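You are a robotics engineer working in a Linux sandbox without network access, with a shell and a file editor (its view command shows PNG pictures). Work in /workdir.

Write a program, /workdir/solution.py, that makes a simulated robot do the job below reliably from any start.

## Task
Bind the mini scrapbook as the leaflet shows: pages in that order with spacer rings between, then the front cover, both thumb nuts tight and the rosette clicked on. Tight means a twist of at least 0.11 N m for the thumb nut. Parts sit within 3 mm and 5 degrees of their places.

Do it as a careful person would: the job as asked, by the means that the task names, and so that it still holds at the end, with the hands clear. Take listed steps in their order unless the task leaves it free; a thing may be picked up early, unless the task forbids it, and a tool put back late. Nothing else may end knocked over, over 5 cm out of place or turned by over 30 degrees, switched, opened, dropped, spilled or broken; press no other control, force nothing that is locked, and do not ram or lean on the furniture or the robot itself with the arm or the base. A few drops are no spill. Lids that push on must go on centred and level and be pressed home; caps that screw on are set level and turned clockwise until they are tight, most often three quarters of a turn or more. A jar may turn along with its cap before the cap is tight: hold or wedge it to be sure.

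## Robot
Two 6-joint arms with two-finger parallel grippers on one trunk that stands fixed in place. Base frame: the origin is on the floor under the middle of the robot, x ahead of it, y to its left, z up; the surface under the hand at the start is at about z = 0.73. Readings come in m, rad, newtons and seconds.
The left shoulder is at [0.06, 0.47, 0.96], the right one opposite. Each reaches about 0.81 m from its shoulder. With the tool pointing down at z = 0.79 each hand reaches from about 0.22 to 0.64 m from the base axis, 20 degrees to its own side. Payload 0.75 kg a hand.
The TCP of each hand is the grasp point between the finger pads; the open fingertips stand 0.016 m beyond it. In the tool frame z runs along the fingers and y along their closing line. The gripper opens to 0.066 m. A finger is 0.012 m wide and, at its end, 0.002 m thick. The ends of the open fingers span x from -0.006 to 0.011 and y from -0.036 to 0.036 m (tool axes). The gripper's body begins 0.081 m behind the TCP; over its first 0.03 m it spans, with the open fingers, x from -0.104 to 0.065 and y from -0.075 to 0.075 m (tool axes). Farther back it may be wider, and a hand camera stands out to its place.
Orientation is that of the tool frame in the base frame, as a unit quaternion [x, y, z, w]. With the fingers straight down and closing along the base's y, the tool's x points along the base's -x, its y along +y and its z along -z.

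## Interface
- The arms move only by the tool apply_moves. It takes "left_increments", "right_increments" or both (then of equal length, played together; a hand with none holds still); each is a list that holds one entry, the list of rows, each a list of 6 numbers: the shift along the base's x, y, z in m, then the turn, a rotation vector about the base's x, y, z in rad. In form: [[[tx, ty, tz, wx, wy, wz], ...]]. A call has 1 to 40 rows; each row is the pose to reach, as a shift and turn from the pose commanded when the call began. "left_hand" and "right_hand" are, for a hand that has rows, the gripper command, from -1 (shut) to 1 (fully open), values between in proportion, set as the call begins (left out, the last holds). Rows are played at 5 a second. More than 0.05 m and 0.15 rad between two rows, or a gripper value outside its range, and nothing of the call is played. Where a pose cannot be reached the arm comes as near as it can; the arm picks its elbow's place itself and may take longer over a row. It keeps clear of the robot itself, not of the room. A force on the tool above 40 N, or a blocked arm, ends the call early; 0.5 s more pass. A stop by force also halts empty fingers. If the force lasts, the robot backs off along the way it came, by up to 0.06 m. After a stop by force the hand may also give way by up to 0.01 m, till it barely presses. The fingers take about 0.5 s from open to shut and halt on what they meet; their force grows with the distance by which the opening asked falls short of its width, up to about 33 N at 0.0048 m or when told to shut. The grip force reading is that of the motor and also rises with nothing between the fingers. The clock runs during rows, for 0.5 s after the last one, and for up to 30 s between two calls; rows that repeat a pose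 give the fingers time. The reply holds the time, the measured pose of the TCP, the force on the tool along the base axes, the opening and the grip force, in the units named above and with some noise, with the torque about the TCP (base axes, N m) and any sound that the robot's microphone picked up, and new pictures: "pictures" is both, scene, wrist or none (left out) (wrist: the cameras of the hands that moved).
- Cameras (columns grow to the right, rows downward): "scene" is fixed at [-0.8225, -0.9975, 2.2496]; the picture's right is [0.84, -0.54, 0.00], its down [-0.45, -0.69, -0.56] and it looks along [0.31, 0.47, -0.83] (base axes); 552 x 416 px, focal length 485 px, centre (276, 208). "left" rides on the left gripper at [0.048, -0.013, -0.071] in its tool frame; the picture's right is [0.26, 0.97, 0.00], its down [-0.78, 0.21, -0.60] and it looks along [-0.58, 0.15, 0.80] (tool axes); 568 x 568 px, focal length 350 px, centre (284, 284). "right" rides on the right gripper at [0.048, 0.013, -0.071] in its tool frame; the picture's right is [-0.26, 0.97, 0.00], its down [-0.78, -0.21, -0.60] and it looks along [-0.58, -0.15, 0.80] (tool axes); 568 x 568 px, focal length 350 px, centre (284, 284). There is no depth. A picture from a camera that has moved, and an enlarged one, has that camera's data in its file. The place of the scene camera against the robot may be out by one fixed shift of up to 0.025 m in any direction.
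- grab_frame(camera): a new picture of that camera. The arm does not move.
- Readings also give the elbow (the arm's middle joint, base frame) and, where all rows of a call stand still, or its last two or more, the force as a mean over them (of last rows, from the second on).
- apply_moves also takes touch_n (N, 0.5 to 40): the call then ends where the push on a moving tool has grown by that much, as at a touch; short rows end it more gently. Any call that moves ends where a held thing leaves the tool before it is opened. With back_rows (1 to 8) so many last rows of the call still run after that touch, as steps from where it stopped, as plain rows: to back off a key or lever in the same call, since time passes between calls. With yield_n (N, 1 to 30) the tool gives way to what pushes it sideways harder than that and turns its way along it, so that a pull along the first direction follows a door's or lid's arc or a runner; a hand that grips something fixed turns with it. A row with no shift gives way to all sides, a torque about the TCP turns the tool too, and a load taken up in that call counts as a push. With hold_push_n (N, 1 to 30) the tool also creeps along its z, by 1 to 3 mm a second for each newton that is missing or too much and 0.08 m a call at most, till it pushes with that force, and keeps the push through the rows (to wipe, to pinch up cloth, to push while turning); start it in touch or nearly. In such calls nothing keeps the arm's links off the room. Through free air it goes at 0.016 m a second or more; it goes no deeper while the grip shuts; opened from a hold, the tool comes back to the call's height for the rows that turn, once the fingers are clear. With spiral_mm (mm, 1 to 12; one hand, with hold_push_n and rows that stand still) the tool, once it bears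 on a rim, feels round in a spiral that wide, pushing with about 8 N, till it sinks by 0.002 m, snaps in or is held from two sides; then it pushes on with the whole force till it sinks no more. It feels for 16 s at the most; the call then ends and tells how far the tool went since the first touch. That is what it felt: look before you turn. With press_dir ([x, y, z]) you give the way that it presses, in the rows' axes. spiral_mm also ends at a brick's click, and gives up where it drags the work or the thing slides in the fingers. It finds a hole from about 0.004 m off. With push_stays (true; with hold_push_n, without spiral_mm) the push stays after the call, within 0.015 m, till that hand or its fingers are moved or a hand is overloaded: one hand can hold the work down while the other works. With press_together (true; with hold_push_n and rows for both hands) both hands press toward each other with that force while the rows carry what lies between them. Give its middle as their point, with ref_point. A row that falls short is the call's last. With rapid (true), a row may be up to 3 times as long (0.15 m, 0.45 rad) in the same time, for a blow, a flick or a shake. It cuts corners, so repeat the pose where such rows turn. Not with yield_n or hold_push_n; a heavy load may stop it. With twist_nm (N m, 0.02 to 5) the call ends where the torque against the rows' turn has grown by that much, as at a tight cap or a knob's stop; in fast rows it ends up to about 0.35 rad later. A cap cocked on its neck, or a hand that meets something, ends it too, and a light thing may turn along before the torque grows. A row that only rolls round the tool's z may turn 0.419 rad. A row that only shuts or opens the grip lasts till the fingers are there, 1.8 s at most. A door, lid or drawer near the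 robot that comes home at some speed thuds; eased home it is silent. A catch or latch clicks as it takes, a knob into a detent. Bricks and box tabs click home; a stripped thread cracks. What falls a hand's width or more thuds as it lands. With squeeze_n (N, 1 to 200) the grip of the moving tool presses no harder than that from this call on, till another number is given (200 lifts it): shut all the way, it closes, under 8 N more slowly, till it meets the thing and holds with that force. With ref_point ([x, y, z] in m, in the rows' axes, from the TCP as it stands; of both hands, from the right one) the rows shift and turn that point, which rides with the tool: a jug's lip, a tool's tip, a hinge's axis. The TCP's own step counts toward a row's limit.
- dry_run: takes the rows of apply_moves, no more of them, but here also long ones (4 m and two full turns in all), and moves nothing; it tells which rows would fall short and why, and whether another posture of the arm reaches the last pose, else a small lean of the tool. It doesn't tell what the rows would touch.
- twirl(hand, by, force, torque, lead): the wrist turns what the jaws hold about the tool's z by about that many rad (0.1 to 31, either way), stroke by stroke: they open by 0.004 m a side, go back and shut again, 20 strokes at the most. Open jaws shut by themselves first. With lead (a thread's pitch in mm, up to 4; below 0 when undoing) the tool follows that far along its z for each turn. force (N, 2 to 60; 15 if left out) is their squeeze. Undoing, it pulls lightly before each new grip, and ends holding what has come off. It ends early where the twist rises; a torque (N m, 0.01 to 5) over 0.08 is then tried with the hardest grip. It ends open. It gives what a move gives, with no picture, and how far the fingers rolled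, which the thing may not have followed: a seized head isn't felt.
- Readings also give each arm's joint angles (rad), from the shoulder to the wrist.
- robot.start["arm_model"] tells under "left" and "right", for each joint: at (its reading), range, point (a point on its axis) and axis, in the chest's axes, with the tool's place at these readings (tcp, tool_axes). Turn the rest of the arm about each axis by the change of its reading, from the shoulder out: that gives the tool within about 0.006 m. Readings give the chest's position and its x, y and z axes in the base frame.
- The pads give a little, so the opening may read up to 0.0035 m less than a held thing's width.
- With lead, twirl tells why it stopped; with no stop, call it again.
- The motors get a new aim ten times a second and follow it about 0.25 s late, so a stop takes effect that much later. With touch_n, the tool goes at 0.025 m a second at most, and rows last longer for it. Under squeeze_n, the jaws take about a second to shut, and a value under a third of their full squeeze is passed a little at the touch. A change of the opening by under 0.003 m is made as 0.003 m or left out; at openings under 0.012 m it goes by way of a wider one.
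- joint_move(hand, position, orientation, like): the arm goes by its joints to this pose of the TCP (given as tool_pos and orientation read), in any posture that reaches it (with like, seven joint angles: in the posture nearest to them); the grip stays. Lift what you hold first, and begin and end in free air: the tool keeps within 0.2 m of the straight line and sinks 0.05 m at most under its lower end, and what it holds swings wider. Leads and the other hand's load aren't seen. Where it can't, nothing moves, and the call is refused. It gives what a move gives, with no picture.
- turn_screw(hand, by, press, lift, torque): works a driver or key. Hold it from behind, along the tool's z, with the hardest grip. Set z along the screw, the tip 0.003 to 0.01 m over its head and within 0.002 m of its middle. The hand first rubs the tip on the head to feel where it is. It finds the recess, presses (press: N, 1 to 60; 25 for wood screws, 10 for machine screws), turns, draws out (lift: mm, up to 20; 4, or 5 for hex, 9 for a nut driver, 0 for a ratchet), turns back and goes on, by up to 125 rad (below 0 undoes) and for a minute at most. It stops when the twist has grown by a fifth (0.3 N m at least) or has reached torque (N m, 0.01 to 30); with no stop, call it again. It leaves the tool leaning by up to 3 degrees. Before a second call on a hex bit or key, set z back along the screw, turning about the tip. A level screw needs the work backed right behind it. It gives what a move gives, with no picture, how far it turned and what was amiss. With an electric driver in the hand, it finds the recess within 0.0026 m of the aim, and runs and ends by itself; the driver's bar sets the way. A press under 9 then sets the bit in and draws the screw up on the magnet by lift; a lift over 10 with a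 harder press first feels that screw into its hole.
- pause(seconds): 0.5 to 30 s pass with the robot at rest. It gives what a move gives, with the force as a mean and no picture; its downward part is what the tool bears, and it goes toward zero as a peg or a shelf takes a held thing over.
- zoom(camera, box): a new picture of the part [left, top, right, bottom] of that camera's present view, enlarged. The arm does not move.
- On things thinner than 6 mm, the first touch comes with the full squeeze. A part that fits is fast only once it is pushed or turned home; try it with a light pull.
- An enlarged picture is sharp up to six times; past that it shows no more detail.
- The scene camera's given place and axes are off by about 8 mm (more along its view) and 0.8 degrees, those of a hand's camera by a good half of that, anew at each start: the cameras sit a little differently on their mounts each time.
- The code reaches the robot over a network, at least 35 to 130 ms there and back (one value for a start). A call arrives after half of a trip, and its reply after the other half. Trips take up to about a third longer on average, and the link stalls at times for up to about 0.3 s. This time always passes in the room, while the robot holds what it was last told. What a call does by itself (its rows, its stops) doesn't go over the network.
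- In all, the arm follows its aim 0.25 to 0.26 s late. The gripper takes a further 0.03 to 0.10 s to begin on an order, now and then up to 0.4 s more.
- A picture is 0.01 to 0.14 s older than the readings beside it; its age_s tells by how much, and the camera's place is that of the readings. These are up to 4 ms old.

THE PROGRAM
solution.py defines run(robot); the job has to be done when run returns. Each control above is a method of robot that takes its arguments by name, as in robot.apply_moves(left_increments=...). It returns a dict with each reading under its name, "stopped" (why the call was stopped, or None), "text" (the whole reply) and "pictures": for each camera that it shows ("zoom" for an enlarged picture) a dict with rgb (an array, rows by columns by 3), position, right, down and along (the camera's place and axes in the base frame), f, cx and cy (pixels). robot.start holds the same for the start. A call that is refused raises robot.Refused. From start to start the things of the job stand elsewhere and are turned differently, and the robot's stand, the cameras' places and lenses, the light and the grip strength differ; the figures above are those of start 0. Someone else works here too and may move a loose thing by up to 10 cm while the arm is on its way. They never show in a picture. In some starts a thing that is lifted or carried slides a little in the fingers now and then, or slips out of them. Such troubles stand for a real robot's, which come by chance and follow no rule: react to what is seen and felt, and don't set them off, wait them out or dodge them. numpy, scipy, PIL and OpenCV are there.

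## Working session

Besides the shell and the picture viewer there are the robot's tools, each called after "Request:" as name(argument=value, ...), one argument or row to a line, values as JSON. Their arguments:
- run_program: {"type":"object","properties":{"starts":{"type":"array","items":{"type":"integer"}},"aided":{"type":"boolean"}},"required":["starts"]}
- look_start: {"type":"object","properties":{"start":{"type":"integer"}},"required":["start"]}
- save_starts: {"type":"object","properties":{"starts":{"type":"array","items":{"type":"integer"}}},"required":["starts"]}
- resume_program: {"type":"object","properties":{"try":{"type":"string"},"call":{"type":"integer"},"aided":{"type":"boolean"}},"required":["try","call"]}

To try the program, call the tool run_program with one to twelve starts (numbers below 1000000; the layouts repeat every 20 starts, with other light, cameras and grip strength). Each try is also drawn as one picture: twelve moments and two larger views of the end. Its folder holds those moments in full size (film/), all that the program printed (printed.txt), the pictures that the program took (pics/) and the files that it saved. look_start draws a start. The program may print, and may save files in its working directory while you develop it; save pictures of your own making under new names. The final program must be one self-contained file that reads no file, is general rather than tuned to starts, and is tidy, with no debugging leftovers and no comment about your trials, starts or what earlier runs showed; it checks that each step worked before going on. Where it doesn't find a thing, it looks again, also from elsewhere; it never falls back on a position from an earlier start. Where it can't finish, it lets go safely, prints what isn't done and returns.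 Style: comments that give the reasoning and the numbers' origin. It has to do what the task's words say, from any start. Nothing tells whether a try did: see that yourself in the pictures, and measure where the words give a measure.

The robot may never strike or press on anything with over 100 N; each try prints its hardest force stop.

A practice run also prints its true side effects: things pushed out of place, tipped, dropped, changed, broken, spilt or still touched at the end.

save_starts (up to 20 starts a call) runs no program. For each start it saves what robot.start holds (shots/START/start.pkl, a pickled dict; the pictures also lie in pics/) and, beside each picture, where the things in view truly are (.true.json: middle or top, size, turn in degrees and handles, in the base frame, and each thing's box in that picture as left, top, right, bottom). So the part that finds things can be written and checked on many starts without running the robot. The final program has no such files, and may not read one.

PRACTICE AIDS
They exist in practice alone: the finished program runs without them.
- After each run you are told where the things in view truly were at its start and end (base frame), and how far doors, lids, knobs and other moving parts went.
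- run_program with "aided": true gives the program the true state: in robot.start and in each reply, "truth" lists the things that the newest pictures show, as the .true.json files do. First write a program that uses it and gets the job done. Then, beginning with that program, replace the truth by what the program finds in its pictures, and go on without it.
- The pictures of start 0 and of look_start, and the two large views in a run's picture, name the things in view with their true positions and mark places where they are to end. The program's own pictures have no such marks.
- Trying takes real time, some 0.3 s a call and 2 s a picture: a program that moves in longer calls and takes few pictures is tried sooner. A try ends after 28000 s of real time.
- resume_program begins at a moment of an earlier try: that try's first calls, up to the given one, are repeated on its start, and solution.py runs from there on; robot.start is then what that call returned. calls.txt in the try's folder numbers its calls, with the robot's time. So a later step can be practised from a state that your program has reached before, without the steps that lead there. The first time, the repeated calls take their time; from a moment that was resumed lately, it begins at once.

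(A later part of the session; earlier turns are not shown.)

```bash
cd /workdir && cat src/d_arm.py
```

```text
# ---------------------------------------------------------------------------
# The arms
# ---------------------------------------------------------------------------
JOINTS = [0, 1, 3, 4, 5, 6]     # the third of the seven readings is a dummy
SHOULDER = 1
WRIST_TO_TCP = 0.2
OPENING = 0.066
TRAVEL = 0.105                  # TCP height at which fingers and load clear the posts by 25 mm
MAX_LEAN = np.radians(48)       # beyond this the hand's camera comes down to the table

# The shoulder's friction grows with its load. These are the radians, per N m of load, by
# which it hangs under its command going down, and by which the command must rise to lift it.
SAG, STICTION = 0.002, 0.0042
# At this lag per N m, shoulder and elbow neither sink nor creep up.
NEUTRAL = 0.0015
# How far the other joints trail their commands while they turn.
TRAIL = np.array([0.003, 0.0, 0.002, 0.006, 0.004, 0.006])
# N m for each radian by which a joint's command leads it.
STIFFNESS = np.array([250, 250, 160, 60, 60, 60])

# The middle of the pads, 3 mm behind the fingertips.
PAD = np.array([3.8, 0, 12]) * MM
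# The jaws square up a nut's 16 flats as they close, so strokes count in whole flats.
FLAT = 2 * np.pi / 16

# Where the hand cameras are meant to sit, in the tool's frame.
MOUNTS = {"left": pose((0.04803, -0.01275, -0.07095), rot(np.radians([-31.11, -23.95, 72.48]))),
          "right": pose((0.04803, 0.01275, -0.07095), rot(np.radians([-25.67, -33.34, 100.86])))}

# The outline of the right hand's open fingers as its camera sees it (the left is its
# mirror image): start and end in mm, and the way out of the finger.
FINGER_OUTLINE = [
    ((-1.1, 32.9, 13.0), (-9.8, 35.2, -14.1), -EX), ((-0.9, -32.0, 12.9), (-9.05, -33.6, -14.5), -EX),
    ((0.6, 32.85, 14.55), (6.6, 32.95, 14.7), EZ), ((0.6, -32.0, 14.2), (6.6, -32.05, 14.3), EZ),
    ((10.0, 33.3, 13.0), (15.8, 43.1, -13.0), EX), ((9.6, -33.4, 13.0), (15.7, -42.2, -13.6), EX),
]

# A wedge round one finger, from the same outline: x, distance behind its pad, z.
FINGER = MM * np.array([(-1.3, 0, 15.5), (9.3, 0, 15.5), (-1.3, 2, 15.5), (9.3, 2, 15.5),
                        (-24, 3, -55), (24, 6, -55), (-24, 27, -55), (24, 27, -55)])
OUTWARD = np.array([(x, y, z) for z in (1, -1) for y in (-1, 1) for x in (-1, 1)])


def hand_points(width):
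    """Points on the outside of the fingers and on the face of the gripper's body."""
    fingers = [(FINGER[index] + share * (FINGER[index + 4] - FINGER[index]) + width / 2 * EY) * (1, side, 1)
               for index in range(4) for share in (0, 0.1, 0.2, 0.35, 0.5, 0.75, 1) for side in (-1, 1)]
    body = [(x, y, -0.081) for x in np.linspace(-0.104, 0.065, 10) for y in np.linspace(-0.075, 0.075, 9)]
    return np.array(fingers + body)


# How far the truth may lie from the readings (one deviation): the six joints' zeros, the
# give of four joints per N m of weight, the base's shift and tilt, the camera's mount.
ERROR_SPREAD = np.r_[0.1, [0.03] * 4, 0.06, [0.004] * 4, 0.03, 0.03, 0.004, 0.01, 0.01,
                     [0.005] * 3, [0.008] * 3]
ZEROS, GIVE, BASE_SHIFT, BASE_TILT, MOUNT = (slice(a, b) for a, b in
                                             ((0, 6), (6, 10), (10, 13), (13, 15), (15, 21)))
# What a single look leaves unexplained: the readings' noise and the kit's own tolerances.
LOOK_NOISE = np.diag([0.2 * MM] * 3 + [0.0012] * 3)


class Kinematics:
    """One arm's chain of joints in the robot's base frame."""

    def __init__(self, start, side):
        model = start["arm_model"][side]
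        chest = np.array([0.0, 0.0, round(start["chest position"][2], 2)])
        self.zero, self.limits = (np.array(model[key])[JOINTS] for key in ("at", "range"))
        self.points = np.array(model["point"])[JOINTS] + chest
        axes = np.array(model["axis"])[JOINTS]
        self.axes = axes / np.linalg.norm(axes, axis=1)[:, None]
        self.tool = pose(model["tcp"] + chest,
                         Rotation.from_matrix(np.transpose(model["tool_axes"])).as_matrix())

    def chain(self, angles):
        """The tool's pose, and each joint's axis and a point on it."""
        frame, axes, points = np.eye(4), [], []
        for axis, point, angle in zip(self.axes, self.points, angles - self.zero):
            axes.append(frame[:3, :3] @ axis)
            points.append(apply(frame, point))
            turn = rot(axis * angle)
            frame = frame @ pose(point - turn @ point, turn)
        return frame @ self.tool, np.array(axes), np.array(points)

    def forward(self, angles):
        return self.chain(angles)[0]

    def inverse(self, goal, angles):
        angles = np.array(angles, float)
        for _ in range(60):
            tool, axes, points = self.chain(angles)
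            miss = np.r_[goal[:3, 3] - tool[:3, 3], rotvec(goal[:3, :3] @ tool[:3, :3].T)]
            if np.abs(miss).max() < 1e-6:
                break
            jacobian = np.c_[np.cross(axes, tool[:3, 3] - points), axes].T
            step = np.linalg.solve(jacobian.T @ jacobian + 1e-6 * np.eye(6), jacobian.T @ miss)
            angles += step * min(1, 0.3 / np.abs(step).max())
            angles[2] = max(angles[2], 0.2)     # stay with the elbow up
        return angles

    def loads(self, angles):
        """Torques of the links' weight (about 0.9 kg each) on the four middle joints."""
        tool, axes, points = self.chain(angles)
        weights = [(1, (points[1] + points[2]) / 2), (2, (points[2] + points[4]) / 2),
                   (4, (2 * points[4] + tool[:3, 3]) / 3)]
        return np.array([sum(np.cross(at - points[joint], -9 * EZ) @ axes[joint]
                             for link, at in weights if link >= joint) for joint in (1, 2, 3, 4)])


class Calibration:
    """Learns, from looks at the mat and the fingers, where the tool truly is."""

    def __init__(self, kinematics, side, base):
        self.kinematics, self.nominal_mount, self.nominal_base = kinematics, MOUNTS[side], base
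        self.errors = np.zeros(len(ERROR_SPREAD))
        self.covariance = np.diag(ERROR_SPREAD ** 2)
        self.looks = []

    @property
    def mount(self):
        return self.nominal_mount @ from_twist(self.errors[MOUNT])

    @property
    def base(self):
        shoulder = pose(self.kinematics.points[SHOULDER])
        offset = from_twist(np.r_[self.errors[BASE_SHIFT], self.errors[BASE_TILT], 0])
        return self.nominal_base @ shoulder @ offset @ inv(shoulder)

    def offsets(self, loads):
        return self.errors[ZEROS] + np.r_[0, self.errors[GIVE] * loads, 0]

    def tool(self, angles):
        return self.base @ self.kinematics.forward(angles + self.offsets(self.kinematics.loads(angles)))

    def effects(self, angles, point):
        """The twist of a point of the tool for a turn of each joint, one in a row."""
        tool, axes, points = self.kinematics.chain(angles + self.errors[ZEROS])
        turn = self.base[:3, :3].T
        return np.c_[np.cross(axes, apply(tool, point) - points) @ turn, axes @ turn]

    def angles(self, goal, near):
        """The joint readings at which the tool is truly at the goal."""
        true = self.kinematics.inverse(inv(self.base) @ goal, near + self.errors[ZEROS])
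        return true - self.offsets(self.kinematics.loads(true - self.errors[ZEROS]))

    def camera(self, angles, loads):
        """The camera's pose, and its twist (own frame) for each of the errors."""
        tool, axes, points = self.kinematics.chain(angles + self.offsets(loads))
        camera = tool @ self.mount
        axes = np.vstack([axes, EX, EY])
        points = np.vstack([points, points[[SHOULDER, SHOULDER]]])
        turns = adjoint(inv(camera)) @ np.c_[np.cross(points, axes), axes].T
        shifts = adjoint(inv(camera))[:, :3]
        return self.base @ camera, np.c_[turns[:, :6], turns[:, 1:5] * loads, shifts,
                                         turns[:, 6:], np.eye(6)]

    def spread(self, angles):
        """The camera's pose and the twists (own frame) by which it may be off."""
        camera, jacobian = self.camera(angles, self.kinematics.loads(angles))
        return camera, np.linalg.cholesky(jacobian @ self.covariance @ jacobian.T + LOOK_NOISE ** 2)

    def learn(self, angles, fit):
        """Adds a fit of the mat, or with no angles one of the fingers, and solves anew."""
        seen = inv(fit.pose)
        # Neighbouring edge samples share their faults, so they count a quarter each.
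        information = adjoint(seen).T @ fit.information @ adjoint(seen) / 4
        covariance = np.linalg.inv(information + np.eye(6)) + LOOK_NOISE ** 2
        loads = None if angles is None else self.kinematics.loads(angles)
        self.looks.append((angles, loads, seen, np.linalg.inv(np.linalg.cholesky(covariance))))
        for _ in range(3):
            normal, pull = np.diag(ERROR_SPREAD ** -2.0), self.errors / ERROR_SPREAD ** 2
            for look in self.looks:
                miss, jacobian = self.residual(*look)
                # One look that disagrees with the others loses its say.
                weight = 1 if look is self.looks[-1] and len(self.looks) < 8 else 1 / (1 + miss @ miss / 40)
                normal, pull = normal + weight * jacobian.T @ jacobian, pull + weight * jacobian.T @ miss
            self.covariance = np.linalg.inv(normal)
            self.errors = self.errors - self.covariance @ pull

    def residual(self, angles, loads, seen, whiten):
        if angles is None:
            camera, jacobian = self.mount, np.eye(len(self.errors))[MOUNT]
        else:
            camera, jacobian = self.camera(angles, loads)
        return whiten @ to_twist(inv(seen) @ camera), whiten @ jacobian


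class Arm:
    def __init__(self, robot, side):
        self.robot, self.side = robot, side
        self.sign = 1 if side == "left" else -1
        self.kinematics = Kinematics(robot.start, side)
        self.calibration = Calibration(self.kinematics, side, pose(-MAT_HEIGHT * EZ))
        self.read(robot.start)
        self.goal = self.angles.copy()      # the readings that were last asked for
        self.command = self.angles.copy()   # what was sent to get them
        self.rising = False
        self.grey = None
        self.lens = self.view(robot.start["pictures"][side])
        self.parked = False
        self.load, self.held = None, None   # the thing in the hand, and its pose in the tool
        self.heard = ""

    def read(self, reply):
        self.reply = reply
        tool = pose(reply[self.side + "_tool_pos"],
                    Rotation.from_quat(reply[self.side + "_orientation"]).as_matrix())
        # The tool's pose is read more finely than the joints, so the angles come from it.
        self.angles = self.kinematics.inverse(tool, np.array(reply[self.side + "_joint angles"])[JOINTS])
        self.width = reply[self.side + "_gripper_width"]
        self.force = np.array(reply[self.side + "_ft_force"])
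        # Only the light roll joint bears the twist about the fingers, so it reads best.
        self.twist = -tool[:3, 2] @ reply[self.side + "_moment"]

    def take_over(self):
        """Rows count from the last command. That is unknown at first and after a stop,
        so one is given outright, which keeps the arm where it is."""
        self.goal, self.rising = self.angles, False
        self.command = self.neutral
        tool = self.kinematics.forward(self.command)
        try:
            self.read(self.robot.joint_move(
                hand=self.side, position=tool[:3, 3].tolist(),
                orientation=Rotation.from_matrix(tool[:3, :3]).as_quat().tolist(),
                like=np.insert(self.command, 2, 0).tolist()))
        except self.robot.Refused:
            self.command = self.angles

    @property
    def neutral(self):
        """The command that leaves the arm where it is."""
        return self.angles - NEUTRAL * np.r_[0, self.kinematics.loads(self.angles)[:2], 0, 0, 0]

    @property
    def tool(self):
        return self.calibration.tool(self.angles)

    @property
    def lead(self):
        """How far the command lies under the tool."""
        return (self.tool - self.calibration.tool(self.command))[2, 3]

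    @property
    def aim(self):
        return self.calibration.tool(self.goal)

    @property
    def camera(self):
        return self.tool @ self.calibration.mount

    @property
    def shoulder(self):
        return apply(self.calibration.base, self.kinematics.points[SHOULDER])

    @property
    def holding(self):
        """The pads give by up to 3.5 mm; a thing that has turned in them reads otherwise."""
        return self.load is not None and -self.load.give < self.width - self.load.width < 2 * MM

    @property
    def snapped(self):
        return "snap" in self.heard or "click" in self.heard

    def reaches(self, tool, slack=0.0):
        """The straight arm has 0.606 m to the wrist and wavers, so it is stretched that
        far only where the hand already leans a lot."""
        reach = min(0.565 + 0.04 * (np.pi - tilt_of(tool)) + slack, 0.599)
        return norm(apply(tool, -WRIST_TO_TCP * EZ) - self.shoulder) <= reach

    def leeway(self, tool):
        """How far the joints are from their limits in that pose; below 0 if they do not have it."""
        if not self.reaches(tool) or not self.reaches(raised(tool, TRAVEL - tool[2, 3])):
            return -1.0
        angles = self.calibration.angles(tool, np.array([self.bearing(tool[:3, 3]), 0.5, 1.3, 0, 1.2, 0]))
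        # With a straight wrist the hand could not be steered.
        if np.abs(to_twist(inv(tool) @ self.calibration.tool(angles))).max() > 0.002 or angles[4] < 0.25:
            return -1.0
        low, high = self.kinematics.limits.T
        return min((angles - low).min(), (high - angles).min())

    def bearing(self, point):
        x, y, _ = point - self.shoulder
        return np.arctan2(y, x)

    def send(self, commands, width=None, **options):
        """Plays joint commands as rows, split where the interface's limits ask for it."""
        longest = 0.92 * np.array([0.05, 0.15]) * (3 if options.get("rapid") else 1)
        if width is not None:
            options[self.side + "_hand"] = float(np.clip(2 * width / OPENING - 1, -1, 1))
        steps = [self.command]
        for command in commands:
            change = to_twist(inv(self.kinematics.forward(steps[-1])) @ self.kinematics.forward(command))
            count = 1 + int(max(norm(change[:3]) / longest[0], norm(change[3:]) / longest[1]))
            steps += list(np.linspace(steps[-1], command, count + 1)[1:])
        for first in range(1, len(steps), 40):
            chunk = steps[first:first + 40]
            origin = self.kinematics.forward(self.command)
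            rows = [[*(tool[:3, 3] - origin[:3, 3]), *rotvec(tool[:3, :3] @ origin[:3, :3].T)]
                    for tool in map(self.kinematics.forward, chunk)]
            options[self.side + "_increments"] = [np.array(rows).tolist()]
            self.read(self.robot.apply_moves(**options))
            self.command, self.parked = chunk[-1], False
            self.heard += self.reply["text"]
            if self.reply["stopped"] or "out of reach" in self.reply["text"]:
                self.take_over()
                return False
        return True

    def follow(self, tools, **options):
        """Moves through true poses of the tool, allowing for the joints' lag."""
        commands = []
        for tool in tools:
            goal = self.calibration.angles(tool, self.goal)
            if abs(goal[SHOULDER] - self.goal[SHOULDER]) > 0.002:
                self.rising = goal[SHOULDER] < self.goal[SHOULDER]
            self.goal = goal
            sag = (SAG + STICTION * self.rising) * self.kinematics.loads(goal)[0]
            commands.append(goal - sag * np.eye(6)[SHOULDER])
        return self.send(commands, **options)

    def path(self, *stops, step=0.03):
        """Poses from the last aim through the stops. The wrist goes in straight lines,
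        which keeps it within reach, and the fingertips' height changes evenly."""
        tools, start = [], self.aim
        for stop in stops:
            turn = rotvec(stop[:3, :3] @ start[:3, :3].T)
            wrists = [apply(end, -WRIST_TO_TCP * EZ) for end in (start, stop)]
            count = 1 + int(max(norm(stop[:3, 3] - start[:3, 3]) / step, norm(turn) / 0.11))
            for share in np.arange(1, count + 1) / count:
                axes = rot(share * turn) @ start[:3, :3]
                at = wrists[0] + share * (wrists[1] - wrists[0]) + WRIST_TO_TCP * axes[:, 2]
                at[2] = start[2, 3] + share * (stop[2, 3] - start[2, 3])
                tools.append(pose(at, axes))
            start = stop
        return tools

    def move(self, *stops, step=0.03, rest=1, **options):
        return self.follow(self.path(*stops, step=step) + [stops[-1]] * rest, **options)

    def steer(self, point, drop, shift=np.zeros(3), yaw=0.0, **options):
        """One step down. The wrist alone makes the sideways shift of a point of the tool,
        since the big joints stick for several millimetres; it tilts 0.3 degrees per mm."""
        calibration = self.calibration
        command = calibration.angles(raised(calibration.tool(self.command), -drop), self.command)
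        effect = calibration.effects(self.angles, point)[3:, [0, 1, 5]]
        command[3:] += np.linalg.lstsq(effect.T, np.r_[shift[:2], yaw], rcond=0.02)[0]
        rows = 1 + int(abs(drop) / (4 * MM))
        done = self.send(np.linspace(self.command, command, rows + 1)[1:], **options)
        self.goal, self.rising = self.angles, False
        return done

    def miss(self, goal, point):
        """How far a point of the tool is from where the goal has it, and the turn about z."""
        tool = self.tool
        return apply(tool, point) - apply(goal, point), rotvec(tool[:3, :3] @ goal[:3, :3].T)[2]

    def descend(self, goal, point, clearance, tolerance, play=0.05, stride=12 * MM):
        """Brings a point of the tool down through free air to `clearance` over its goal.

        The shoulder has 25 mm of play when it reverses, so the hand only goes down. It
        wavers by 0.7 mm on the way, and more after steering, so it steers by the mean of
        its misses. False if it ends over 1 mm beyond the tolerance.
        """
        mean, count, free = np.zeros(2), 0, self.force[2]
        for _ in range(16):
            shift, yaw = self.miss(goal, point)
            trace('desc', shift, yaw, self)
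            mean, count = (count * mean + shift[:2]) / (count + 1), min(count + 1, 2)
            left = shift[2] - clearance
            centred = norm(mean) < tolerance + 0.02 * max(left, 0) and abs(yaw) < play
            if left < (MM if centred else -1.5 * MM):
                break
            if centred:
                moved = self.steer(point, np.clip(0.7 * left, 1.2 * MM, stride))
            else:
                moved = self.steer(point, np.clip(0.35 * left, 0, stride / 2), -0.85 * mean, -0.7 * yaw)
                mean, count = 0.15 * mean, 0.4
            # The hand has landed if the command runs on ahead, or the push passes the joints' friction.
            if not moved or self.lead > 12 * MM or self.force[2] > free + 11:
                return moved and left < 3 * MM and norm(mean) < tolerance + MM
        return norm(mean) < tolerance + MM and left < 3 * MM

    def sink(self, goal, point, preload, step):
        """Goes on straight down to the goal; False if something holds the tool up.

        The arm is a spring of about 0.6 N per mm, so the lead of the command, which stops
        growing at `preload`, sets the push.
        """
        lead = 0.0
        for _ in range(20):
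            shift, yaw = self.miss(goal, point)
            trace('sink %.1f' % (lead * 1000), shift, yaw, self)
            drop = np.clip(0.75 * shift[2], 1.5 * MM, step)
            if shift[2] < 0.8 * MM or lead > preload or not self.steer(point, drop):
                break
            lead = max(0.9 * lead + drop - (shift[2] - self.miss(goal, point)[0][2]), 0)
        return shift[2] < 0.8 * MM

    def set_width(self, width, **options):
        """A row that stands still lasts until the fingers are there."""
        self.send([self.command] * 2, width, **options)
        self.goal = self.angles

    def pushing(self, angles, point):
        """How far each joint's command must lead it for one newton straight down. A command
        that simply lay lower would also push outward, by two thirds as much, and tip the book."""
        return -self.calibration.effects(angles, point)[:, 2] / STIFFNESS

    def press(self, point, force):
        """Bears down with a point of the tool, harder and harder, until something snaps."""
        lead, rest = self.pushing(self.angles, point), self.neutral
        for push in np.arange(4, force + 1, 2.5):
            if self.snapped or not self.send([rest + push * lead] * 2):
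                break
            trace3(push, point, self)
        self.send(np.linspace(self.command, self.neutral, 4))
        self.goal = self.angles

    def pivot(self, angles, centre, azimuth):
        """Puts the pads at `centre`, level and facing that way, by all joints but the
        shoulder; None if that cannot be done."""
        free, angles = np.arange(6) != SHOULDER, angles.copy()
        across = np.c_[EZ, rot(azimuth * EZ) @ EX]
        for _ in range(8):
            tool, effect = self.calibration.tool(angles), self.calibration.effects(angles, PAD)[free]
            miss = np.r_[apply(tool, PAD) - centre, tool[:3, 1] @ across]
            if norm(miss) < 0.1 * MM:
                return angles if self.reaches(tool, slack=1) else None
            effect = np.c_[effect[:, :3], np.cross(effect[:, 3:], tool[:3, 1]) @ across]
            angles[free] -= np.linalg.solve(effect.T, miss).clip(-0.4, 0.4)
        return None

    def swing(self, stance, centre, drift, flats, phase):
        """Joint readings that turn the jaws clockwise about `centre`, by up to so many flats,
        while the pads move by `drift` for each flat. Halfway they face `phase` off the reach.

        The sticky shoulder stays as in the stance. A hand that has to lean then leans more
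        toward the stroke's ends, and the pads pivot on the nut; 10 degrees are allowed.
        """
        middle = self.bearing(centre) + phase
        stroke = [self.pivot(stance, centre, middle)]
        if stroke[0] is None:
            return []
        least = tilt_of(self.calibration.tool(stroke[0])) - np.radians(10)
        for count in range(1, flats + 1):
            # 2 % more makes up for the wrist's play.
            ends = [self.pivot(stroke[end], centre - way * count * drift / 2,
                               middle + way * count * 0.51 * FLAT) for end, way in ((0, 1), (-1, -1))]
            if any(end is None or tilt_of(self.calibration.tool(end)) < least for end in ends):
                break
            stroke = [ends[0], *stroke, ends[1]]
        return np.array(stroke)

    def sweep(self, stroke, width, push=0, **options):
        """Works the jaws and then plays a stroke, bearing down with `push` newtons."""
        lead = push * np.array([self.pushing(angles, PAD) for angles in stroke])
        lead[:, SHOULDER] *= 0.4    # its friction bears the rest, and it stays put
        lag = self.neutral - self.angles + TRAIL * np.sign(np.diff(stroke, axis=0, prepend=[self.angles]))
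        self.heard = ""
        # Opening jaws first give up the last stroke's push, or the hand would drop.
        done = self.send([self.command if push else self.neutral] * 2 + list(stroke + lag + lead),
                         width, **options)
        self.goal = self.angles
        return done

    def picture(self, points=None):
        """The hand camera's view, enlarged round the given points if that gains anything."""
        if points is not None:
            pixels = self.lens.project(apply(inv(self.camera), points))
            low, high = pixels.min(0).clip(0), np.minimum(pixels.max(0), self.lens.size)
            # Enlarging shows no more detail past six times.
            side = int(max((high - low).max() + 40, self.lens.size[0] / 6))
            if side < 0.7 * self.lens.size[0]:
                left, top = ((low + high - side) / 2).clip(0, self.lens.size - side).astype(int).tolist()
                reply = self.robot.zoom(camera=self.side, box=[left, top, left + side, top + side])
                return self.view(reply["pictures"]["zoom"])
        return self.view(self.robot.grab_frame(camera=self.side)["pictures"][self.side])

    def view(self, picture):
        if self.grey is None:
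            self.grey = mat_colour(picture["rgb"])
        view = View(picture, self.grey)
        margin = 2 * np.sqrt(np.diag(self.calibration.covariance)[MOUNT][:3].max())
        finger = FINGER + margin * OUTWARD + self.width / 2 * EY
        for side in (-1, 1):
            view.hide(apply(inv(self.calibration.mount), finger * (1, side, 1)))
        return view

    def fit_fingers(self, views):
        """Fits the open fingers in the mean of several views, where all else blurs away."""
        view = View({"rgb": np.mean([view.rgb for view in views], 0), "f": views[0].focal,
                     "cx": views[0].centre[0] + 0.5, "cy": views[0].centre[1] + 0.5}, self.grey)
        mirror = np.array([1, -self.sign, 1]) * MM
        samples = np.concatenate([segment(start * mirror, end * mirror, out, -0.7 * BRIGHTNESS, MM)
                                  for start, end, out in FINGER_OUTLINE])
        mount = self.calibration.mount
        # The mount may be 10 mm off, which is 40 pixels.
        return Fit(view, lambda eye: samples, inv(mount), adjoint(mount) * ERROR_SPREAD[MOUNT],
                   (60, 40, 20, 10, 5, 3))

    def fit_mat(self, view, things):
        camera, spread = self.calibration.spread(self.angles)
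        # Three deviations of the view's middle, in pixels, set how far the search goes.
        distance = camera[2, 3] / max(-camera[2, 2], 0.5)
        doubt = 3 * view.focal * norm(spread[:2] / distance + spread[[4, 3]] * [[1], [-1]])
        reaches = [reach for reach in (20, 14, 10, 7, 5) if reach < 1.5 * doubt] + [4, 3]
        return Fit(view, lambda eye: visible_edges(things, eye), inv(camera),
                   adjoint(camera) @ spread * 2, reaches)
```

```bash
cd /workdir && cat src/f_work.py
```

```text
class Job(Bench):
    def ways(self, arm, part):
        """Ways to take a part: their cost, how far along it, its place, and where it then goes."""
        if isinstance(part, Sheet):
            # One that has fallen off its stand may be taken wherever there is room, and laid back.
            stand = self.free_stand(part, part.place)
            fallen = norm((stand - part.place)[:2, 3]) > 0.012 or abs(yaw_of(part.place)) > 0.2
            return [(0, 0, part.place, part.seat)] + [(MAX_LEAN - slide, slide, part.place, stand)
                                                      for slide in np.arange(0, -0.07, -0.015) if fallen]
        # A round part is taken and brought from whichever side suits.
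        seat = flat_pose(*part.seat[:3, 3], arm.bearing(part.seat[:3, 3]) - 0.1 * arm.sign)
        return [(0.05 * abs(turn), 0, flat_pose(*part.place[:3, 3], arm.bearing(part.place[:3, 3]) + turn), seat)
                for turn in np.arange(-1.5, 1.6, 0.25)]

    def plan(self, part, failed):
        """The arm, lean and slide that lean least, have room, and are not near those that failed."""
        options = []
        for arm in self.arms:
            for cost, slide, place, seat in self.ways(arm, part):
                for lean in np.arange(0.1, MAX_LEAN, 0.02):
                    tool, goal = (part.grasp(end, arm.sign, lean, slide)[0] for end in (place, seat))
                    leeway = min(arm.leeway(goal), arm.leeway(tool))
                    if leeway > 0:
                        opening = part.width + 0.6 * (part.opening - part.width)
                        cramped = np.interp(self.room(arm, tool, opening, part), (MM, 3 * MM, 8 * MM), (3, 0.6, 0))
                        worn = sum(norm(to_twist(inv(tool) @ old) * [1, 1, 1, 0.03, 0.03, 0.03]) < 0.01
                                   for old in failed)
                        options.append((cost + lean + cramped + 0.5 * worn + 20 * max(LEEWAY - leeway, 0)
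                                        + 0.02 * self.other(arm).parked, arm, lean, slide, place, seat))
                    if leeway > LEEWAY:
                        break
        if not options:
            raise Unfinished(f"the {part.name} lies out of reach")
        _, arm, lean, slide, part.place, seat = min(options, key=lambda option: option[0])
        if not isinstance(part, Sheet):
            part.slot = inv(part.carrier.place) @ seat
        return arm, lean, slide

    def pick(self, part):
        """Finds the part, takes it and lifts it; gives the arm that has it."""
        failed = []
        for attempt in range(10):
            if part.place is None:
                self.search(part)
            arm, *way = self.plan(part, failed)
            guess, (planned, _) = part.place, part.grasp(part.place, arm.sign, *way)
            self.travel(arm, raised(planned, APPROACH), step=0.04, width=part.opening)
            view = arm.picture(part.corners(guess))
            if not self.see(arm, view, part, guess, lying(part, *((1.5, 3) if attempt else (0.5, 1)))):
                self.search(part)
                continue
            if not isinstance(part, Sheet):
                part.place = flat_pose(*np.maximum(part.place[:3, 3], (-1, -1, 0)), yaw_of(guess))
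            tool, point = part.grasp(part.place, arm.sign, *way)
            # The wrist alone steers only a few millimetres.
            if norm((tool - planned)[:3, 3]) < 4 * MM:
                if self.take(arm, part, tool, point):
                    return arm
                failed.append(tool)
        raise Unfinished(f"the {part.name} could not be picked up")

    def take(self, arm, part, tool, point):
        """Goes down to the tool's pose, closes on that point of the part, and lifts it."""
        pads = apply(inv(tool) @ part.place, point)
        if not arm.descend(tool, pads, 0.5 * MM, 1.2 * MM):
            return False
        if apply(tool, hand_points(part.opening))[:, 2].min() < MM:
            # The edge of a sheet on the mat is only 3 mm high, so the tips feel for the mat.
            arm.sink(raised(tool, -2 * MM), pads, 2 * MM, 2 * MM)
        arm.set_width(0, squeeze_n=part.squeeze)
        # The jaws centre what they close on.
        held = inv(arm.tool) @ part.place
        arm.load, arm.held = part, pose(-apply(held, point)[1] * EY) @ held
        if arm.holding:
            if part.shows_depth:
                self.measure(arm, arm.picture(part.corners(part.place)), resting=True)
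            arm.move(raised(arm.tool, APPROACH), step=0.01, rest=0)
        if arm.holding:
            self.origin, part.place = part.place, None
            return True
        self.release(arm)
        arm.move(raised(arm.tool, max(TRAVEL / 2 - arm.tool[2, 3], 0.01)), step=0.015)
        return False

    def release(self, arm):
        arm.set_width(min(arm.load.width + 0.012, OPENING))
        arm.load = None

    def measure(self, arm, view, resting=False):
        """Finds the load between the pads, where it may have slid or pivoted.

        A small part's distance from the camera does not show well. So it is taken to have
        slid level while it still rests on its stand, and straight up or down after that.
        The ragged rosette rolls between the closing pads, so its shift counts as level.
        """
        part, tool = arm.load, arm.tool
        resting = resting or part is self.rosette
        pads = pose(apply(tool, PAD), rot(yaw_of(tool @ pose(turn=rot(np.pi / 2 * EZ))) * EZ))
        slip = doubts((0.3, 2, 2), (4, 0.5, 0.5))[:, [1, 3, 2, 0, 4, 5] if resting else [2, 3, 1, 0, 4, 5]]
        slip[:, 2] *= 0.5 * isinstance(part, Sheet)
        slip[:, 1:] *= part.shows_depth
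        known, guess = part.place, tool @ arm.held
        seen = self.see(arm, view, part, guess, adjoint(inv(guess) @ pads) @ slip)
        if seen:
            arm.held = inv(tool) @ part.place
        part.place = known
        return seen

    def see_load(self, arm):
        """Measures the part in the hand and the pin that it goes on."""
        part = arm.load
        tips = [apply(part.seat, part.key + part.lead_in * EZ)] if part is self.rosette else \
            apply(self.back.place, HOLES + POST_TOP * EZ)
        view = arm.picture(np.vstack([part.corners(arm.tool @ arm.held), tips]))
        seen = self.measure(arm, view)
        part.place = arm.tool @ arm.held
        if part.carrier is self.back:
            self.see_posts(arm, view)
        else:
            self.see(arm, view, part.carrier, part.carrier.place, doubts((2, 2, 0), (0, 0, 0)))
        part.place = None
        return seen

    def seating(self, arm, height):
        """The tool's pose that has its load that high over the seat, as level as reach allows."""
        part = arm.load
        tool = raised(part.seat, height) @ inv(arm.held)
        pivot = pose(apply(tool @ arm.held, part.key))
        for _ in range(30):
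            lean = np.pi - tilt_of(tool)
            if lean < MAX_LEAN + 0.03 and arm.reaches(raised(tool, APPROACH), slack=0.015):
                break
            way = -1 if lean < MAX_LEAN else 1
            tool = pivot @ pose(turn=rot(0.02 * way * tool[:3, 1])) @ inv(pivot) @ tool
        return tool

    def thread(self, arm):
        """Brings the part in the hand on to its pin; False if it is lost or will not go."""
        part, unseen = arm.load, 0
        for offset in TRIES:
            if part.askew(arm.held, arm.sign):
                return False
            top = self.seating(arm, part.lead_in)
            self.travel(arm, raised(top, part.hover), max(top[2, 3] + 0.035, TRAVEL), step=0.04)
            if not arm.holding:
                return False
            unseen += not self.see_load(arm)
            hover, top = top, self.seating(arm, part.lead_in)
            # A ring binds on the post from about 10 degrees on.
            if unseen > 2 or tilt_of(top @ arm.held) > np.radians(9):
                return False
            if norm((top - hover)[:2, 3]) > 4 * MM or norm(rotvec(top[:3, :3] @ hover[:3, :3].T)) > 0.06:
                continue
            top = pose(rot(arm.bearing(top[:3, 3]) * EZ) @ offset) @ top
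            key = apply(arm.held, part.key)
            play = 0.02 if isinstance(part, Sheet) else 1
            if part is self.rosette:
                # A firmer grip shifts the hand, so it is taken while there is room to steer.
                arm.descend(top, key, 0.013, MM, play, 8 * MM)
                arm.set_width(part.clamp, squeeze_n=60)
            if not arm.descend(top, key, 2.5 * MM, 0.6 * MM, play, 6 * MM):
                continue
            arm.heard = ""
            sunk = arm.sink(raised(top, -part.entry), key, 4.5 * MM, 4 * MM)
            # What may have caught is never lifted again, since the book would come with it.
            if part.catches and (sunk or arm.snapped):
                return True
            # The hand also sinks if the part gives way in it, so the part itself is measured.
            if arm.holding:
                self.see_load(arm)
                miss = apply(arm.tool @ arm.held, part.key) - apply(part.seat, part.key)
                trace('in', miss - part.lead_in * EZ, 0, arm)
                if miss[2] < part.lead_in - part.entry / 2 and norm(miss[:2]) < 3 * MM:
                    return True
        return False

    def free_stand(self, sheet, near):
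        stands = [flat_pose(x, y, SHEET_STAND_HEIGHT) for x, y in SHEET_STANDS]
        others = [other for other in self.things(but=sheet) if isinstance(other, Sheet)]
        return min(stands, key=lambda stand: norm((stand - near)[:2, 3])
                   + any(other.distance(stand[:3, 3]) < 0.03 for other in others))

    def free_spot(self, near):
        spots = plan_points((-0.1, -0.28), (0.11, 0.29), 0.0, 0.02).reshape(-1, 3)
        room = np.min([thing.distance(spots) for thing in self.things()], axis=0)
        spot = min(spots[room > min(0.03, 0.9 * room.max())], key=lambda spot: norm(spot - near[:3, 3]))
        return flat_pose(*spot, yaw_of(near))

    def put_down(self, arm):
        """Lays the load near where it came from: a sheet on a stand, all else on the mat."""
        part = arm.load
        place = self.free_stand(part, self.origin) if isinstance(part, Sheet) else self.free_spot(self.origin)
        tool = place @ inv(level(arm.tool @ arm.held)) @ arm.tool
        lowest = min(part.corners(tool @ arm.held)[:, 2].min() - place[2, 3],
                     apply(tool, hand_points(part.width))[:, 2].min())
        tool = raised(tool, 2 * MM - lowest)
        self.travel(arm, raised(tool, APPROACH))
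        arm.sink(tool, np.zeros(3), 5 * MM, 10 * MM)
        self.release(arm)
        arm.move(raised(arm.tool, APPROACH), step=0.012)
        part.place = place

    def berth(self, part):
        """Where to let a part go. The jig leaves a sheet 1 mm all round, but only half of
        that at its tab, so it goes a little toward the posts and is turned to meet them."""
        if not isinstance(part, Sheet):
            return part.seat
        x, y, _ = apply(self.back.place, part.key) - JIG
        return flat_pose(JIG[0], JIG[1] + 0.6 * MM, part.seat[2, 3], np.arctan2(-x, y))

    def lower(self, arm):
        """Takes a threaded sheet or ring down the posts and lets it go."""
        part, key = arm.load, apply(arm.held, arm.load.key)
        if isinstance(part, Sheet):
            tool = self.berth(part) @ inv(part.seat) @ self.seating(arm, 2.5 * MM)
            if part.lead_in > 0.02:
                arm.sink(raised(tool, 12 * MM), key, 8 * MM, 12 * MM)
            arm.descend(tool, arm.held[:3, 3], 0, 0.6 * MM, 0.03, 5 * MM)
        else:
            # A ring slides down the last 25 mm by itself.
            arm.sink(self.seating(arm, min(0.025, part.lead_in - 7 * MM)), key, 8 * MM, 12 * MM)
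        self.release(arm)

    def seated(self, arm, part):
        """Lifts the hand off the book and looks; None if the part is not there at all."""
        tool, seat = arm.tool, part.seat
        if tool[2, 3] < TRAVEL - APPROACH:
            arm.move(raised(tool, APPROACH), step=0.012, rest=0)
        above = raised(tool, TRAVEL - tool[2, 3])
        # The camera looks ahead, so the hand backs off to see a sheet that lies under it.
        back = 0.06 if isinstance(part, Sheet) and arm is self.right else 0.0
        depth = 2 * part.shows_depth
        doubt = doubts((1.5, 1.5, depth), (depth, depth, 1.5))
        for aside in ((0, -back, 0), (-0.025, -back - 0.02, 0.015), (-0.02, 0.02 - back, 0.03)):
            arm.move(raised(arm.aim, max(TRAVEL - arm.aim[2, 3], 0)), pose(aside) @ above, rest=2)
            view = arm.picture(np.vstack([part.corners(seat), apply(self.back.place, HOLES + POST_TOP * EZ)]))
            seen = self.see(arm, view, part, seat, doubt[:, [2, 0, 1, 3, 4, 5]] if depth else doubt)
            self.see_posts(arm, view)
            if seen:
                miss = part.place[:3, 3] - seat[:3, 3]
                return norm(miss[:2]) < 3.5 * MM and miss[2] < 2 * MM and tilt_of(part.place) < part.slant
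        return None

    def stack(self, part):
        """Puts a sheet or a ring on the posts."""
        for _ in range(5):
            arm = self.pick(part)
            if self.thread(arm):
                self.lower(arm)
            elif arm.holding:
                self.put_down(arm)
                continue
            else:
                self.release(arm)
                part.place = self.origin
                if norm((arm.tool - part.seat)[:2, 3]) > 0.06:
                    continue
            grip = inv(arm.held)
            for _ in range(5):
                seated = self.seated(arm, part)
                if seated:
                    return
                if seated is None:
                    break
                self.nudge(arm, part, grip)
            else:
                break   # it is on the posts, and pulling it off would lift the book
        raise Unfinished(f"the {part.name} would not go on the posts")

    def nudge(self, arm, part, grip):
        """Frees a part that has caught on the jig by a light push downhill. A page that leans
        sideways may as well hang by its tab, so it is pushed toward the posts too."""
        x, y = part.place[:2, 2]
        way = np.array([x, y + abs(x)])
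        # The fingertips stay over what lies under the part.
        self.regrip(arm, part, raised(self.berth(part), 4.5 * MM) @ grip, part.width - 4 * MM, 8)
        # The wrist's play takes up 2 mm of the push.
        arm.steer(PAD, 0, 4.5 * MM * way / norm(way))
        self.release(arm)

    def regrip(self, arm, part, tool, width, squeeze):
        """Closes the jaws once more on a part that is on its pin."""
        self.travel(arm, raised(tool, APPROACH), width=min(part.width + 0.012, OPENING))
        arm.descend(tool, apply(inv(tool), part.seat[:3, 3]), 0, 0.5 * MM, 0.02, 8 * MM)
        arm.set_width(width, squeeze_n=squeeze)
        arm.load = part

    def mount(self, part):
        """Gets a nut or the rosette started on its pin; gives the arm, which still holds it."""
        for _ in range(5):
            arm = self.pick(part)
            if self.thread(arm):
                return arm
            if arm.holding:
                self.put_down(arm)
            else:
                self.release(arm)
                part.place = self.origin
        raise Unfinished(f"the {part.name} would not go on")

    def stance(self, arm, nut):
        """Brings the open jaws down round a nut, as upright as the arm can be."""
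        for _ in range(3):
            tool = self.over(arm, nut.waist, arm.bearing(nut.waist), 0.04, slack=0.012) @ pose(-PAD)
            self.travel(arm, raised(tool, APPROACH), step=0.02, width=0.034)
            if arm.descend(tool, PAD, 0.5 * MM, 1.5 * MM):
                break
        nut.stance = arm.angles

    def stroke(self, arm, nut, flats, phase=0.0, **options):
        """Turns a nut by up to so many flats and gives how many; 0 if it cannot be gripped.

        The hand's height wavers by 4 mm, and pads that slid with it would ratchet the light
        book out of the jig. So they grip hard and bear down. The joints' lag shifts both
        ends of a stroke, so the aim takes up a share of the misses, and a stroke that begins
        too far off is played with open jaws.
        """
        for attempt in range(1, 10):
            stroke = arm.swing(nut.stance, nut.waist - nut.droop, nut.drift, flats, phase)
            rows, turned = stroke[::2] if len(stroke) > 7 else stroke, len(stroke) // 2
            nearest = np.abs(rows - arm.angles).sum(1).argmin() if turned else 0
            if not (turned and attempt % 5 and
                    arm.sweep(rows[:max(nearest, 1)][::-1], nut.width + 0.01, rapid=True)):
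                arm.set_width(nut.width + 0.012)
                self.stance(arm, nut)
                continue
            before = apply(arm.tool, PAD) - nut.waist
            trace2(' back', arm, nut.waist)
            near = norm(before[:2]) < 3.5 * MM and abs(before[2]) < 5 * MM
            whole = arm.sweep(rows[1:], 0 if near else None, 8 * near, squeeze_n=60, **options)
            after = apply(arm.tool, PAD) - nut.waist
            trace2('turn', arm, nut.waist)
            share = 0.3 if near else 0.6
            nut.droop = (nut.droop + share * (before + after) / 2).clip(-0.012, 0.012)
            if whole and turned > 2:
                nut.drift = (nut.drift - share * (after - before) * (1, 1, 0) / turned).clip(-2 * MM, 2 * MM)
            if abs(arm.width - nut.width) < nut.give:
                return turned
        return 0

    def run_down(self, nut):
        """Puts a nut on its post, and turns it in quick long strokes to half a turn short of its seat."""
        self.release(self.mount(nut))
        arm, nut.place = self.nearest(nut.waist), raised(nut.seat, nut.travel)
        self.stance(arm, nut)
        flats = round((nut.travel / nut.pitch - 0.5) * 2 * np.pi / FLAT)
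        while flats > 0:
            flats -= self.stroke(arm, nut, min(flats, 6), rapid=True) or flats
        arm.set_width(nut.width + 0.012)
        nut.place = nut.seat

    def tighten(self, arm, nut):
        """Slow strokes: first until the seat is felt, then short ones until three pass 0.11 N m.

        A weak hand's pads slip over the nut's corners at 0.16 N m, too early for the stop that
        allows for the joints' friction, so the plain reading at a stroke's end counts as well.
        It is high only just past a flat; so after a stroke that feels nothing, the next is
        shifted by a quarter of a flat.
        """
        misses = 0
        for twist, flats, needed, most in ((0.06, 3, 1, 10), (0.13, 1, 3, 14)):
            for _ in range(most):
                if not self.stroke(arm, nut, flats, (misses % 4 - 1.5) * FLAT / 4, twist_nm=twist):
                    return False
                felt = "torque grew" in arm.heard or arm.twist > TIGHT
                needed, misses = needed - felt, misses + (not felt)
                if not needed:
                    break
            else:
                return False
        return True

    def screw(self, nut):
        """Makes a nut that is on its post tight."""
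        arm = self.nearest(nut.waist)
        for _ in range(4):
            self.stance(arm, nut)
            tight = self.tighten(arm, nut)
            gripped = abs(arm.width - nut.width) < nut.give
            arm.set_width(nut.width + 0.012)
            seated = self.seated(arm, nut)
            if tight and seated is not False:
                return
            # It has fallen off only if it is neither felt nor seen on the post.
            if seated is None and not gripped:
                self.run_down(nut)
        raise Unfinished("a thumb nut would not come tight")

    def square(self):
        """Lines up the sheets, which the strokes on the nuts shake about by up to 3 mm.

        The open jaws clear the stack by only 3.5 mm a side, and the fingers widen upward. So
        the tips go down 40 mm from the posts, where no sheet can stick out that far, and close
        lightly on one sheet after another. The lowest page is kept in line by the jig.
        """
        arm, cover = self.right, self.sheets[-1]
        for _ in range(3):
            berth = self.berth(cover)
            tool = self.over(arm, apply(berth, (0, 0.015, SHEET)), yaw_of(berth) + np.pi / 2, 0.1, 0.004)
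            tool, free = tool @ pose(-PAD), False
            self.travel(arm, raised(tool, APPROACH), width=OPENING)
            if not arm.descend(tool, PAD, 10 * MM, 0.5 * MM, 0.02):
                continue
            for sheet in self.sheets[:0:-1]:
                free = arm.sink(raised(tool, (sheet.slot - cover.slot)[2, 3]), PAD, 4.5 * MM, 6 * MM)
                arm.set_width(sheet.width - 4 * MM, squeeze_n=8)
                arm.set_width(OPENING)
                if not free:
                    break
            if self.seated(arm, cover) and free and norm((cover.place - berth)[:2, 3]) < 1.5 * MM:
                return

    def click(self, rosette):
        """Presses the rosette on to its stud until it is heard to snap."""
        self.stud.place, seated = self.sheets[-1].seat @ pose(STUD), False
        for _ in range(5):
            if not seated:
                arm = self.mount(rosette)
                tool, key = arm.tool, apply(arm.held, rosette.key)
            else:
                self.regrip(arm, rosette, tool, rosette.clamp, 60)
            # Jaws that have lost it stay at the opening asked. Such fits take up to 25 N,
            # and the robot stops at a reading of 40.
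            if seated or arm.width > rosette.clamp + 2 * MM:
                arm.press(key, 30)
            self.release(arm)
            seated = self.seated(arm, rosette)
            if arm.snapped:
                return
            if not seated:
                # It may have come to lean on the stud; on the mat it rights itself.
                self.put_down(self.pick(rosette))
        raise Unfinished("the rosette would not snap on")
```

```bash
cd /workdir && cat dev/hook.py dev/x14.py dev/off.py dev/ed.py build.sh; ls runs/050_start406 runs/050_start406/pics
```

```text
import pickle, time, sys, types, traceback
np.set_printoptions(precision=1, suppress=True, linewidth=200)
LOG=open('log.txt','w',buffering=1); NOW=[0.0]; SEENT={}; NP=[0]
def log(*a): print('%6.1f'%NOW[0],*a,file=LOG)
def trace(tag, shift, turn, arm): log('  ',arm.side[0], tag, shift*1000, '%.1f'%np.degrees(turn), *((arm.force,'w %.1f lead %.1f'%(arm.width*1e3,arm.lead*1e3),[(np.round(np.array(t[1])*1e3).astype(int).tolist(),t[3]) for t in truth(arm.reply) if t[0]=='rosette' and getattr(arm.load,'name','')=='rosette']) if tag[:3]!='see' else ''))
def err(arm, goal=None):
    g = arm.aim if goal is None else goal; t = arm.tool
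    return np.r_[(t[:3,3]-g[:3,3])*1000, np.degrees(rotvec(t[:3,:3]@g[:3,:3].T))]
def save(job, name):
    r = job.robot; job.robot = job.left.robot = job.right.robot = None
    pickle.dump(job, open(name, 'wb')); job.robot = job.left.robot = job.right.robot = r
def truth(rep):
    T = rep.get('truth') or []; T = T if isinstance(T, list) else T['things']
    return [(t['name'].split()[-1], t['centre'], t.get('yaw'), t.get('tilt')) for t in T if 'centre' in t]
_m = sys.modules['sol'] = types.ModuleType('sol')
for _k, _v in list(globals().items()):
    if isinstance(_v, type) and _v.__module__ == __name__: _v.__module__ = 'sol'; setattr(_m, _k, _v)
def load_job(robot, name):
    job = pickle.load(open(name, 'rb')); job.robot = job.left.robot = job.right.robot = robot; return job
_learn = Calibration.learn
def learn(self, angles, fit):
    before = None if angles is None else self.tool(angles)
    _learn(self, angles, fit)
    if angles is not None: log('look sup %.2f n %d shift' % (fit.support, fit.count), (self.tool(angles)[:3,3]-before[:3,3])*1000)
Calibration.learn = learn
_read = Arm.read
def read(self, reply):
    _read(self, reply); NOW[0]=reply['time_s']
    for l in reply.get('text','').split('\n'):
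        if not l.startswith(('stops so far','time_s','left_','right_','chest')) and 'joints allow' not in l and l.strip() and reply is not self.robot.start: log('TEXT', l[:260])
Arm.read = read
_view = Arm.view
def view(self, picture):
    v=_view(self,picture); NP[0]+=1
    ok,jpg=cv2.imencode('.jpg',v.rgb[...,::-1],[cv2.IMWRITE_JPEG_QUALITY,97])
    pickle.dump(dict(side=self.side,jpg=jpg,f=v.focal,c=v.centre,angles=self.angles,tool=self.tool,cam=self.camera,width=self.width,grey=self.grey,held=getattr(self,'held',None),t=NOW[0]),open('views.pkl','ab'))
    log('PIC',NP[0]-1); return v
Arm.view=view
class Spy:
    def __init__(s,r,limit=3600): s.n=0; s.t0=time.time(); s.limit=limit; s.r=r; s.start=r.start; s.Refused=r.Refused; s.last=[]
    def __getattr__(s,k):
        f=getattr(s.r,k)
        def g(**kw):
            s.n+=1
            if time.time()-s.t0>s.limit or s.n>4000: log('WATCHDOG'); raise KeyboardInterrupt
            rep=f(**kw)
            if k in('grab_frame','zoom'):
                s.last=T=truth(rep)
                new=[t for t in T if t[0] in('page','ring','cover','nut','rosette','board','leaflet') and (t[0],tuple(t[1]),t[2],t[3]) not in SEENT]
                for t in new: SEENT[t[0],tuple(t[1]),t[2],t[3]]=1
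                if new: log('TRUTH',' '.join('%s(%d,%d,%d|%d|%d)'%(t[0],*np.round(np.array(t[1])*1e3),t[2] or 0,t[3] or 0) for t in new))
            return rep
        return g
def wrap(cls,name):
    f=getattr(cls,name)
    def g(self,*a,**k):
        log('>',name,*[getattr(x,'name',getattr(x,'side','')) for x in a]); r=f(self,*a,**k)
        if name=='plan': log('  plan',r[0].side,'lean %.0f slide %.0f'%(np.degrees(r[1]),r[2]*1e3),'at',a[0].place[:3,3]*1e3,'yaw %.0f tilt %.0f'%(np.degrees(yaw_of(a[0].place)),np.degrees(tilt_of(a[0].place))))
        elif name in('take','thread','seated','tighten','click'): log('<',name,r)
        return r
    setattr(cls,name,g)
for _n in ('plan','pick','take','thread','put_down','lower','seated','nudge','regrip','search','stack','mount','release','screw','tighten','click'):
    if hasattr(Job,_n): wrap(Job,_n)
_sw=Arm.set_width
def sw(self,w,**k): _sw(self,w,**k); log('  width %.1f -> %.1f force %.1f'%(w*1e3,self.width*1e3,self.reply[self.side+'_grasp_force']))
Arm.set_width=sw

def nuts(rep): return [(*np.round(np.array(t[1])*1e3).astype(int).tolist(),int(t[2]),t[3]) for t in truth(rep) if t[0]=='nut' and t[1][2]>.77]
def trace2(tag,A,centre):
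    T=A.tool; m=apply(T,PAD)-centre; c=np.cross(T[:3,1],EZ)
    log(tag,'%.1f %.1f z%.1f'%(m@c*1e3,m@T[:3,1]*1e3,m[2]*1e3),'az %.0f lean %.0f'%(np.degrees(np.arctan2(c[1],c[0])),180-np.degrees(tilt_of(T))),'w %.1f g %.0f'%(A.width*1e3,A.reply[A.side+'_grasp_force']),'tw %.2f'%A.twist,'e',np.round((A.command-A.angles)*1e3).astype(int),nuts(A.reply))
for _n in ('stance',): wrap(Job,_n)

def trace3(push,point,A):
    T=A.tool; J=A.calibration.effects(A.angles,np.zeros(3)); W=np.r_[A.force,A.reply[A.side+'_moment']]
    W=np.r_[A.calibration.base[:3,:3]@W[:3],A.calibration.base[:3,:3]@W[3:]]
    log('press',push,apply(T,point)*1e3,'F',A.force,'e',np.round((A.command-A.angles)*1e3).astype(int),'tau',np.round(J@W,2).tolist(),'w %.1f'%(A.width*1e3),[(np.round(np.array(t[1])*1e3).astype(int).tolist(),t[3]) for t in truth(A.reply) if t[0] in('rosette','cover')])
for _n in ('run_down',): wrap(Job,_n)
import os
START=int(os.getcwd().split('start')[-1]) if 'start' in os.getcwd() else 0
BOARD=np.array([*next(c for c,ks in (((433,-20),(0,)),((383,-70),(1,4,8,11,17,19)),((383,-20),(2,3,5,7,12,13,14)),((483,-70),(6,9,16)),((433,-70),(10,)),((483,-20),(15,)),((433,30),(18,))) if START%20 in ks),748])
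def run(robot):
    robot=Spy(robot,13000); job=Job(robot)
    try:
        job.bind(); print('bound')
    except Exception: log(traceback.format_exc()); print(traceback.format_exc()[-200:])
    job.withdraw(); save(job,'job.pkl')
    import resource; print('cpu %.0f'%time.process_time(),'MB',resource.getrusage(0).ru_maxrss//1024,'real %.0f'%(time.time()-robot.t0))
import pickle,numpy as np,sys,time,types,glob
_g={}; exec(''.join(open(f).read() for f in sorted(glob.glob('/workdir/src/[a-d]_*.py'))),_g); globals().update({k:v for k,v in _g.items() if not k.startswith('__')})
np.set_printoptions(precision=1, suppress=True, linewidth=220)
def V(p):
    v=View(dict(rgb=p['rgb'],f=p['f'],cx=p['c'][0]+.5,cy=p['c'][1]+.5),p['grey']); mount=inv(p['tool'])@p['cam']; margin=1.5*MM
    for side in (-1, 1):
        corners = np.array([(x + (margin if x > 0 else -margin), side * (p['width'] / 2 + y + (margin if y else -margin)), z + margin * (z > 0)) for x, y, z in FINGER])
        v.hide(apply(inv(mount), corners))
    return v
def draw(v,cam,thing,place,others=(),col=(0,255,0),im=None):
    im=v.rgb[...,::-1].copy() if im is None else im; old=thing.place; thing.place=place
    for q in v.project(apply(inv(cam),visible_edges([thing],cam[:3,3],others)['at'])):
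        if abs(q).max()<9999: cv2.circle(im,tuple(np.round(q*16).astype(int)),16,col,-1,cv2.LINE_AA,4)
    thing.place=old; return im
def tw(a,b): return to_twist(inv(a)@b)*np.r_[[1e3]*3,[57.3]*3]
def views(path):
    out=[]; f=open(path,'rb')
    while True:
        try: p=pickle.load(f)
        except Exception: return out
        p['rgb']=cv2.imdecode(p['jpg'],1)[...,::-1].copy(); out.append(p)
def tile(ims,name,cols=3,size=400):
    ims=[cv2.resize(i,(size,size),interpolation=cv2.INTER_AREA) for i in ims]
    while len(ims)%cols: ims.append(ims[0]*0)
    cv2.imwrite(name,np.vstack([np.hstack(ims[i:i+cols]) for i in range(0,len(ims),cols)]))
def sub(path, old, new, count=1):
    path='/workdir/src/'+path if '/' not in path else path
    s=open(path).read(); assert s.count(old)==count,(path,old[:60],s.count(old))
    open(path,'w').write(s.replace(old,new))
def between(path, a, b, new):
    path='/workdir/src/'+path if '/' not in path else path
    s=open(path).read(); i=s.index(a); j=s.index(b,i) if b else len(s); open(path,'w').write(s[:i]+new+s[j:])
A,B,C,D,E,F,Z='a_geom.py b_vision.py c_find.py d_arm.py e_job.py f_work.py z_run.py'.split()
#!/bin/sh
cd /workdir; cat src/[a-z]_*.py > solution.py; if [ -n "$1" ]; then cat dev/hook.py "$@" >> solution.py; fi; python3 -m py_compile solution.py
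runs/050_start406:
calls.txt
film
film.png
log.txt
pics
printed.txt
solution.py
views.pkl

runs/050_start406/pics:
000_left.json
000_left.png
000_right.json
000_right.png
000_scene.json
000_scene.png
006_right.json
006_right.png
008_right.json
008_right.png
011_right.json
011_right.png
013_right.json
013_right.png
016_right.json
016_right.png
018_right.json
018_right.png
020_right.json
020_right.png
023_right.json
023_right.png
026_right.json
026_right.png
```

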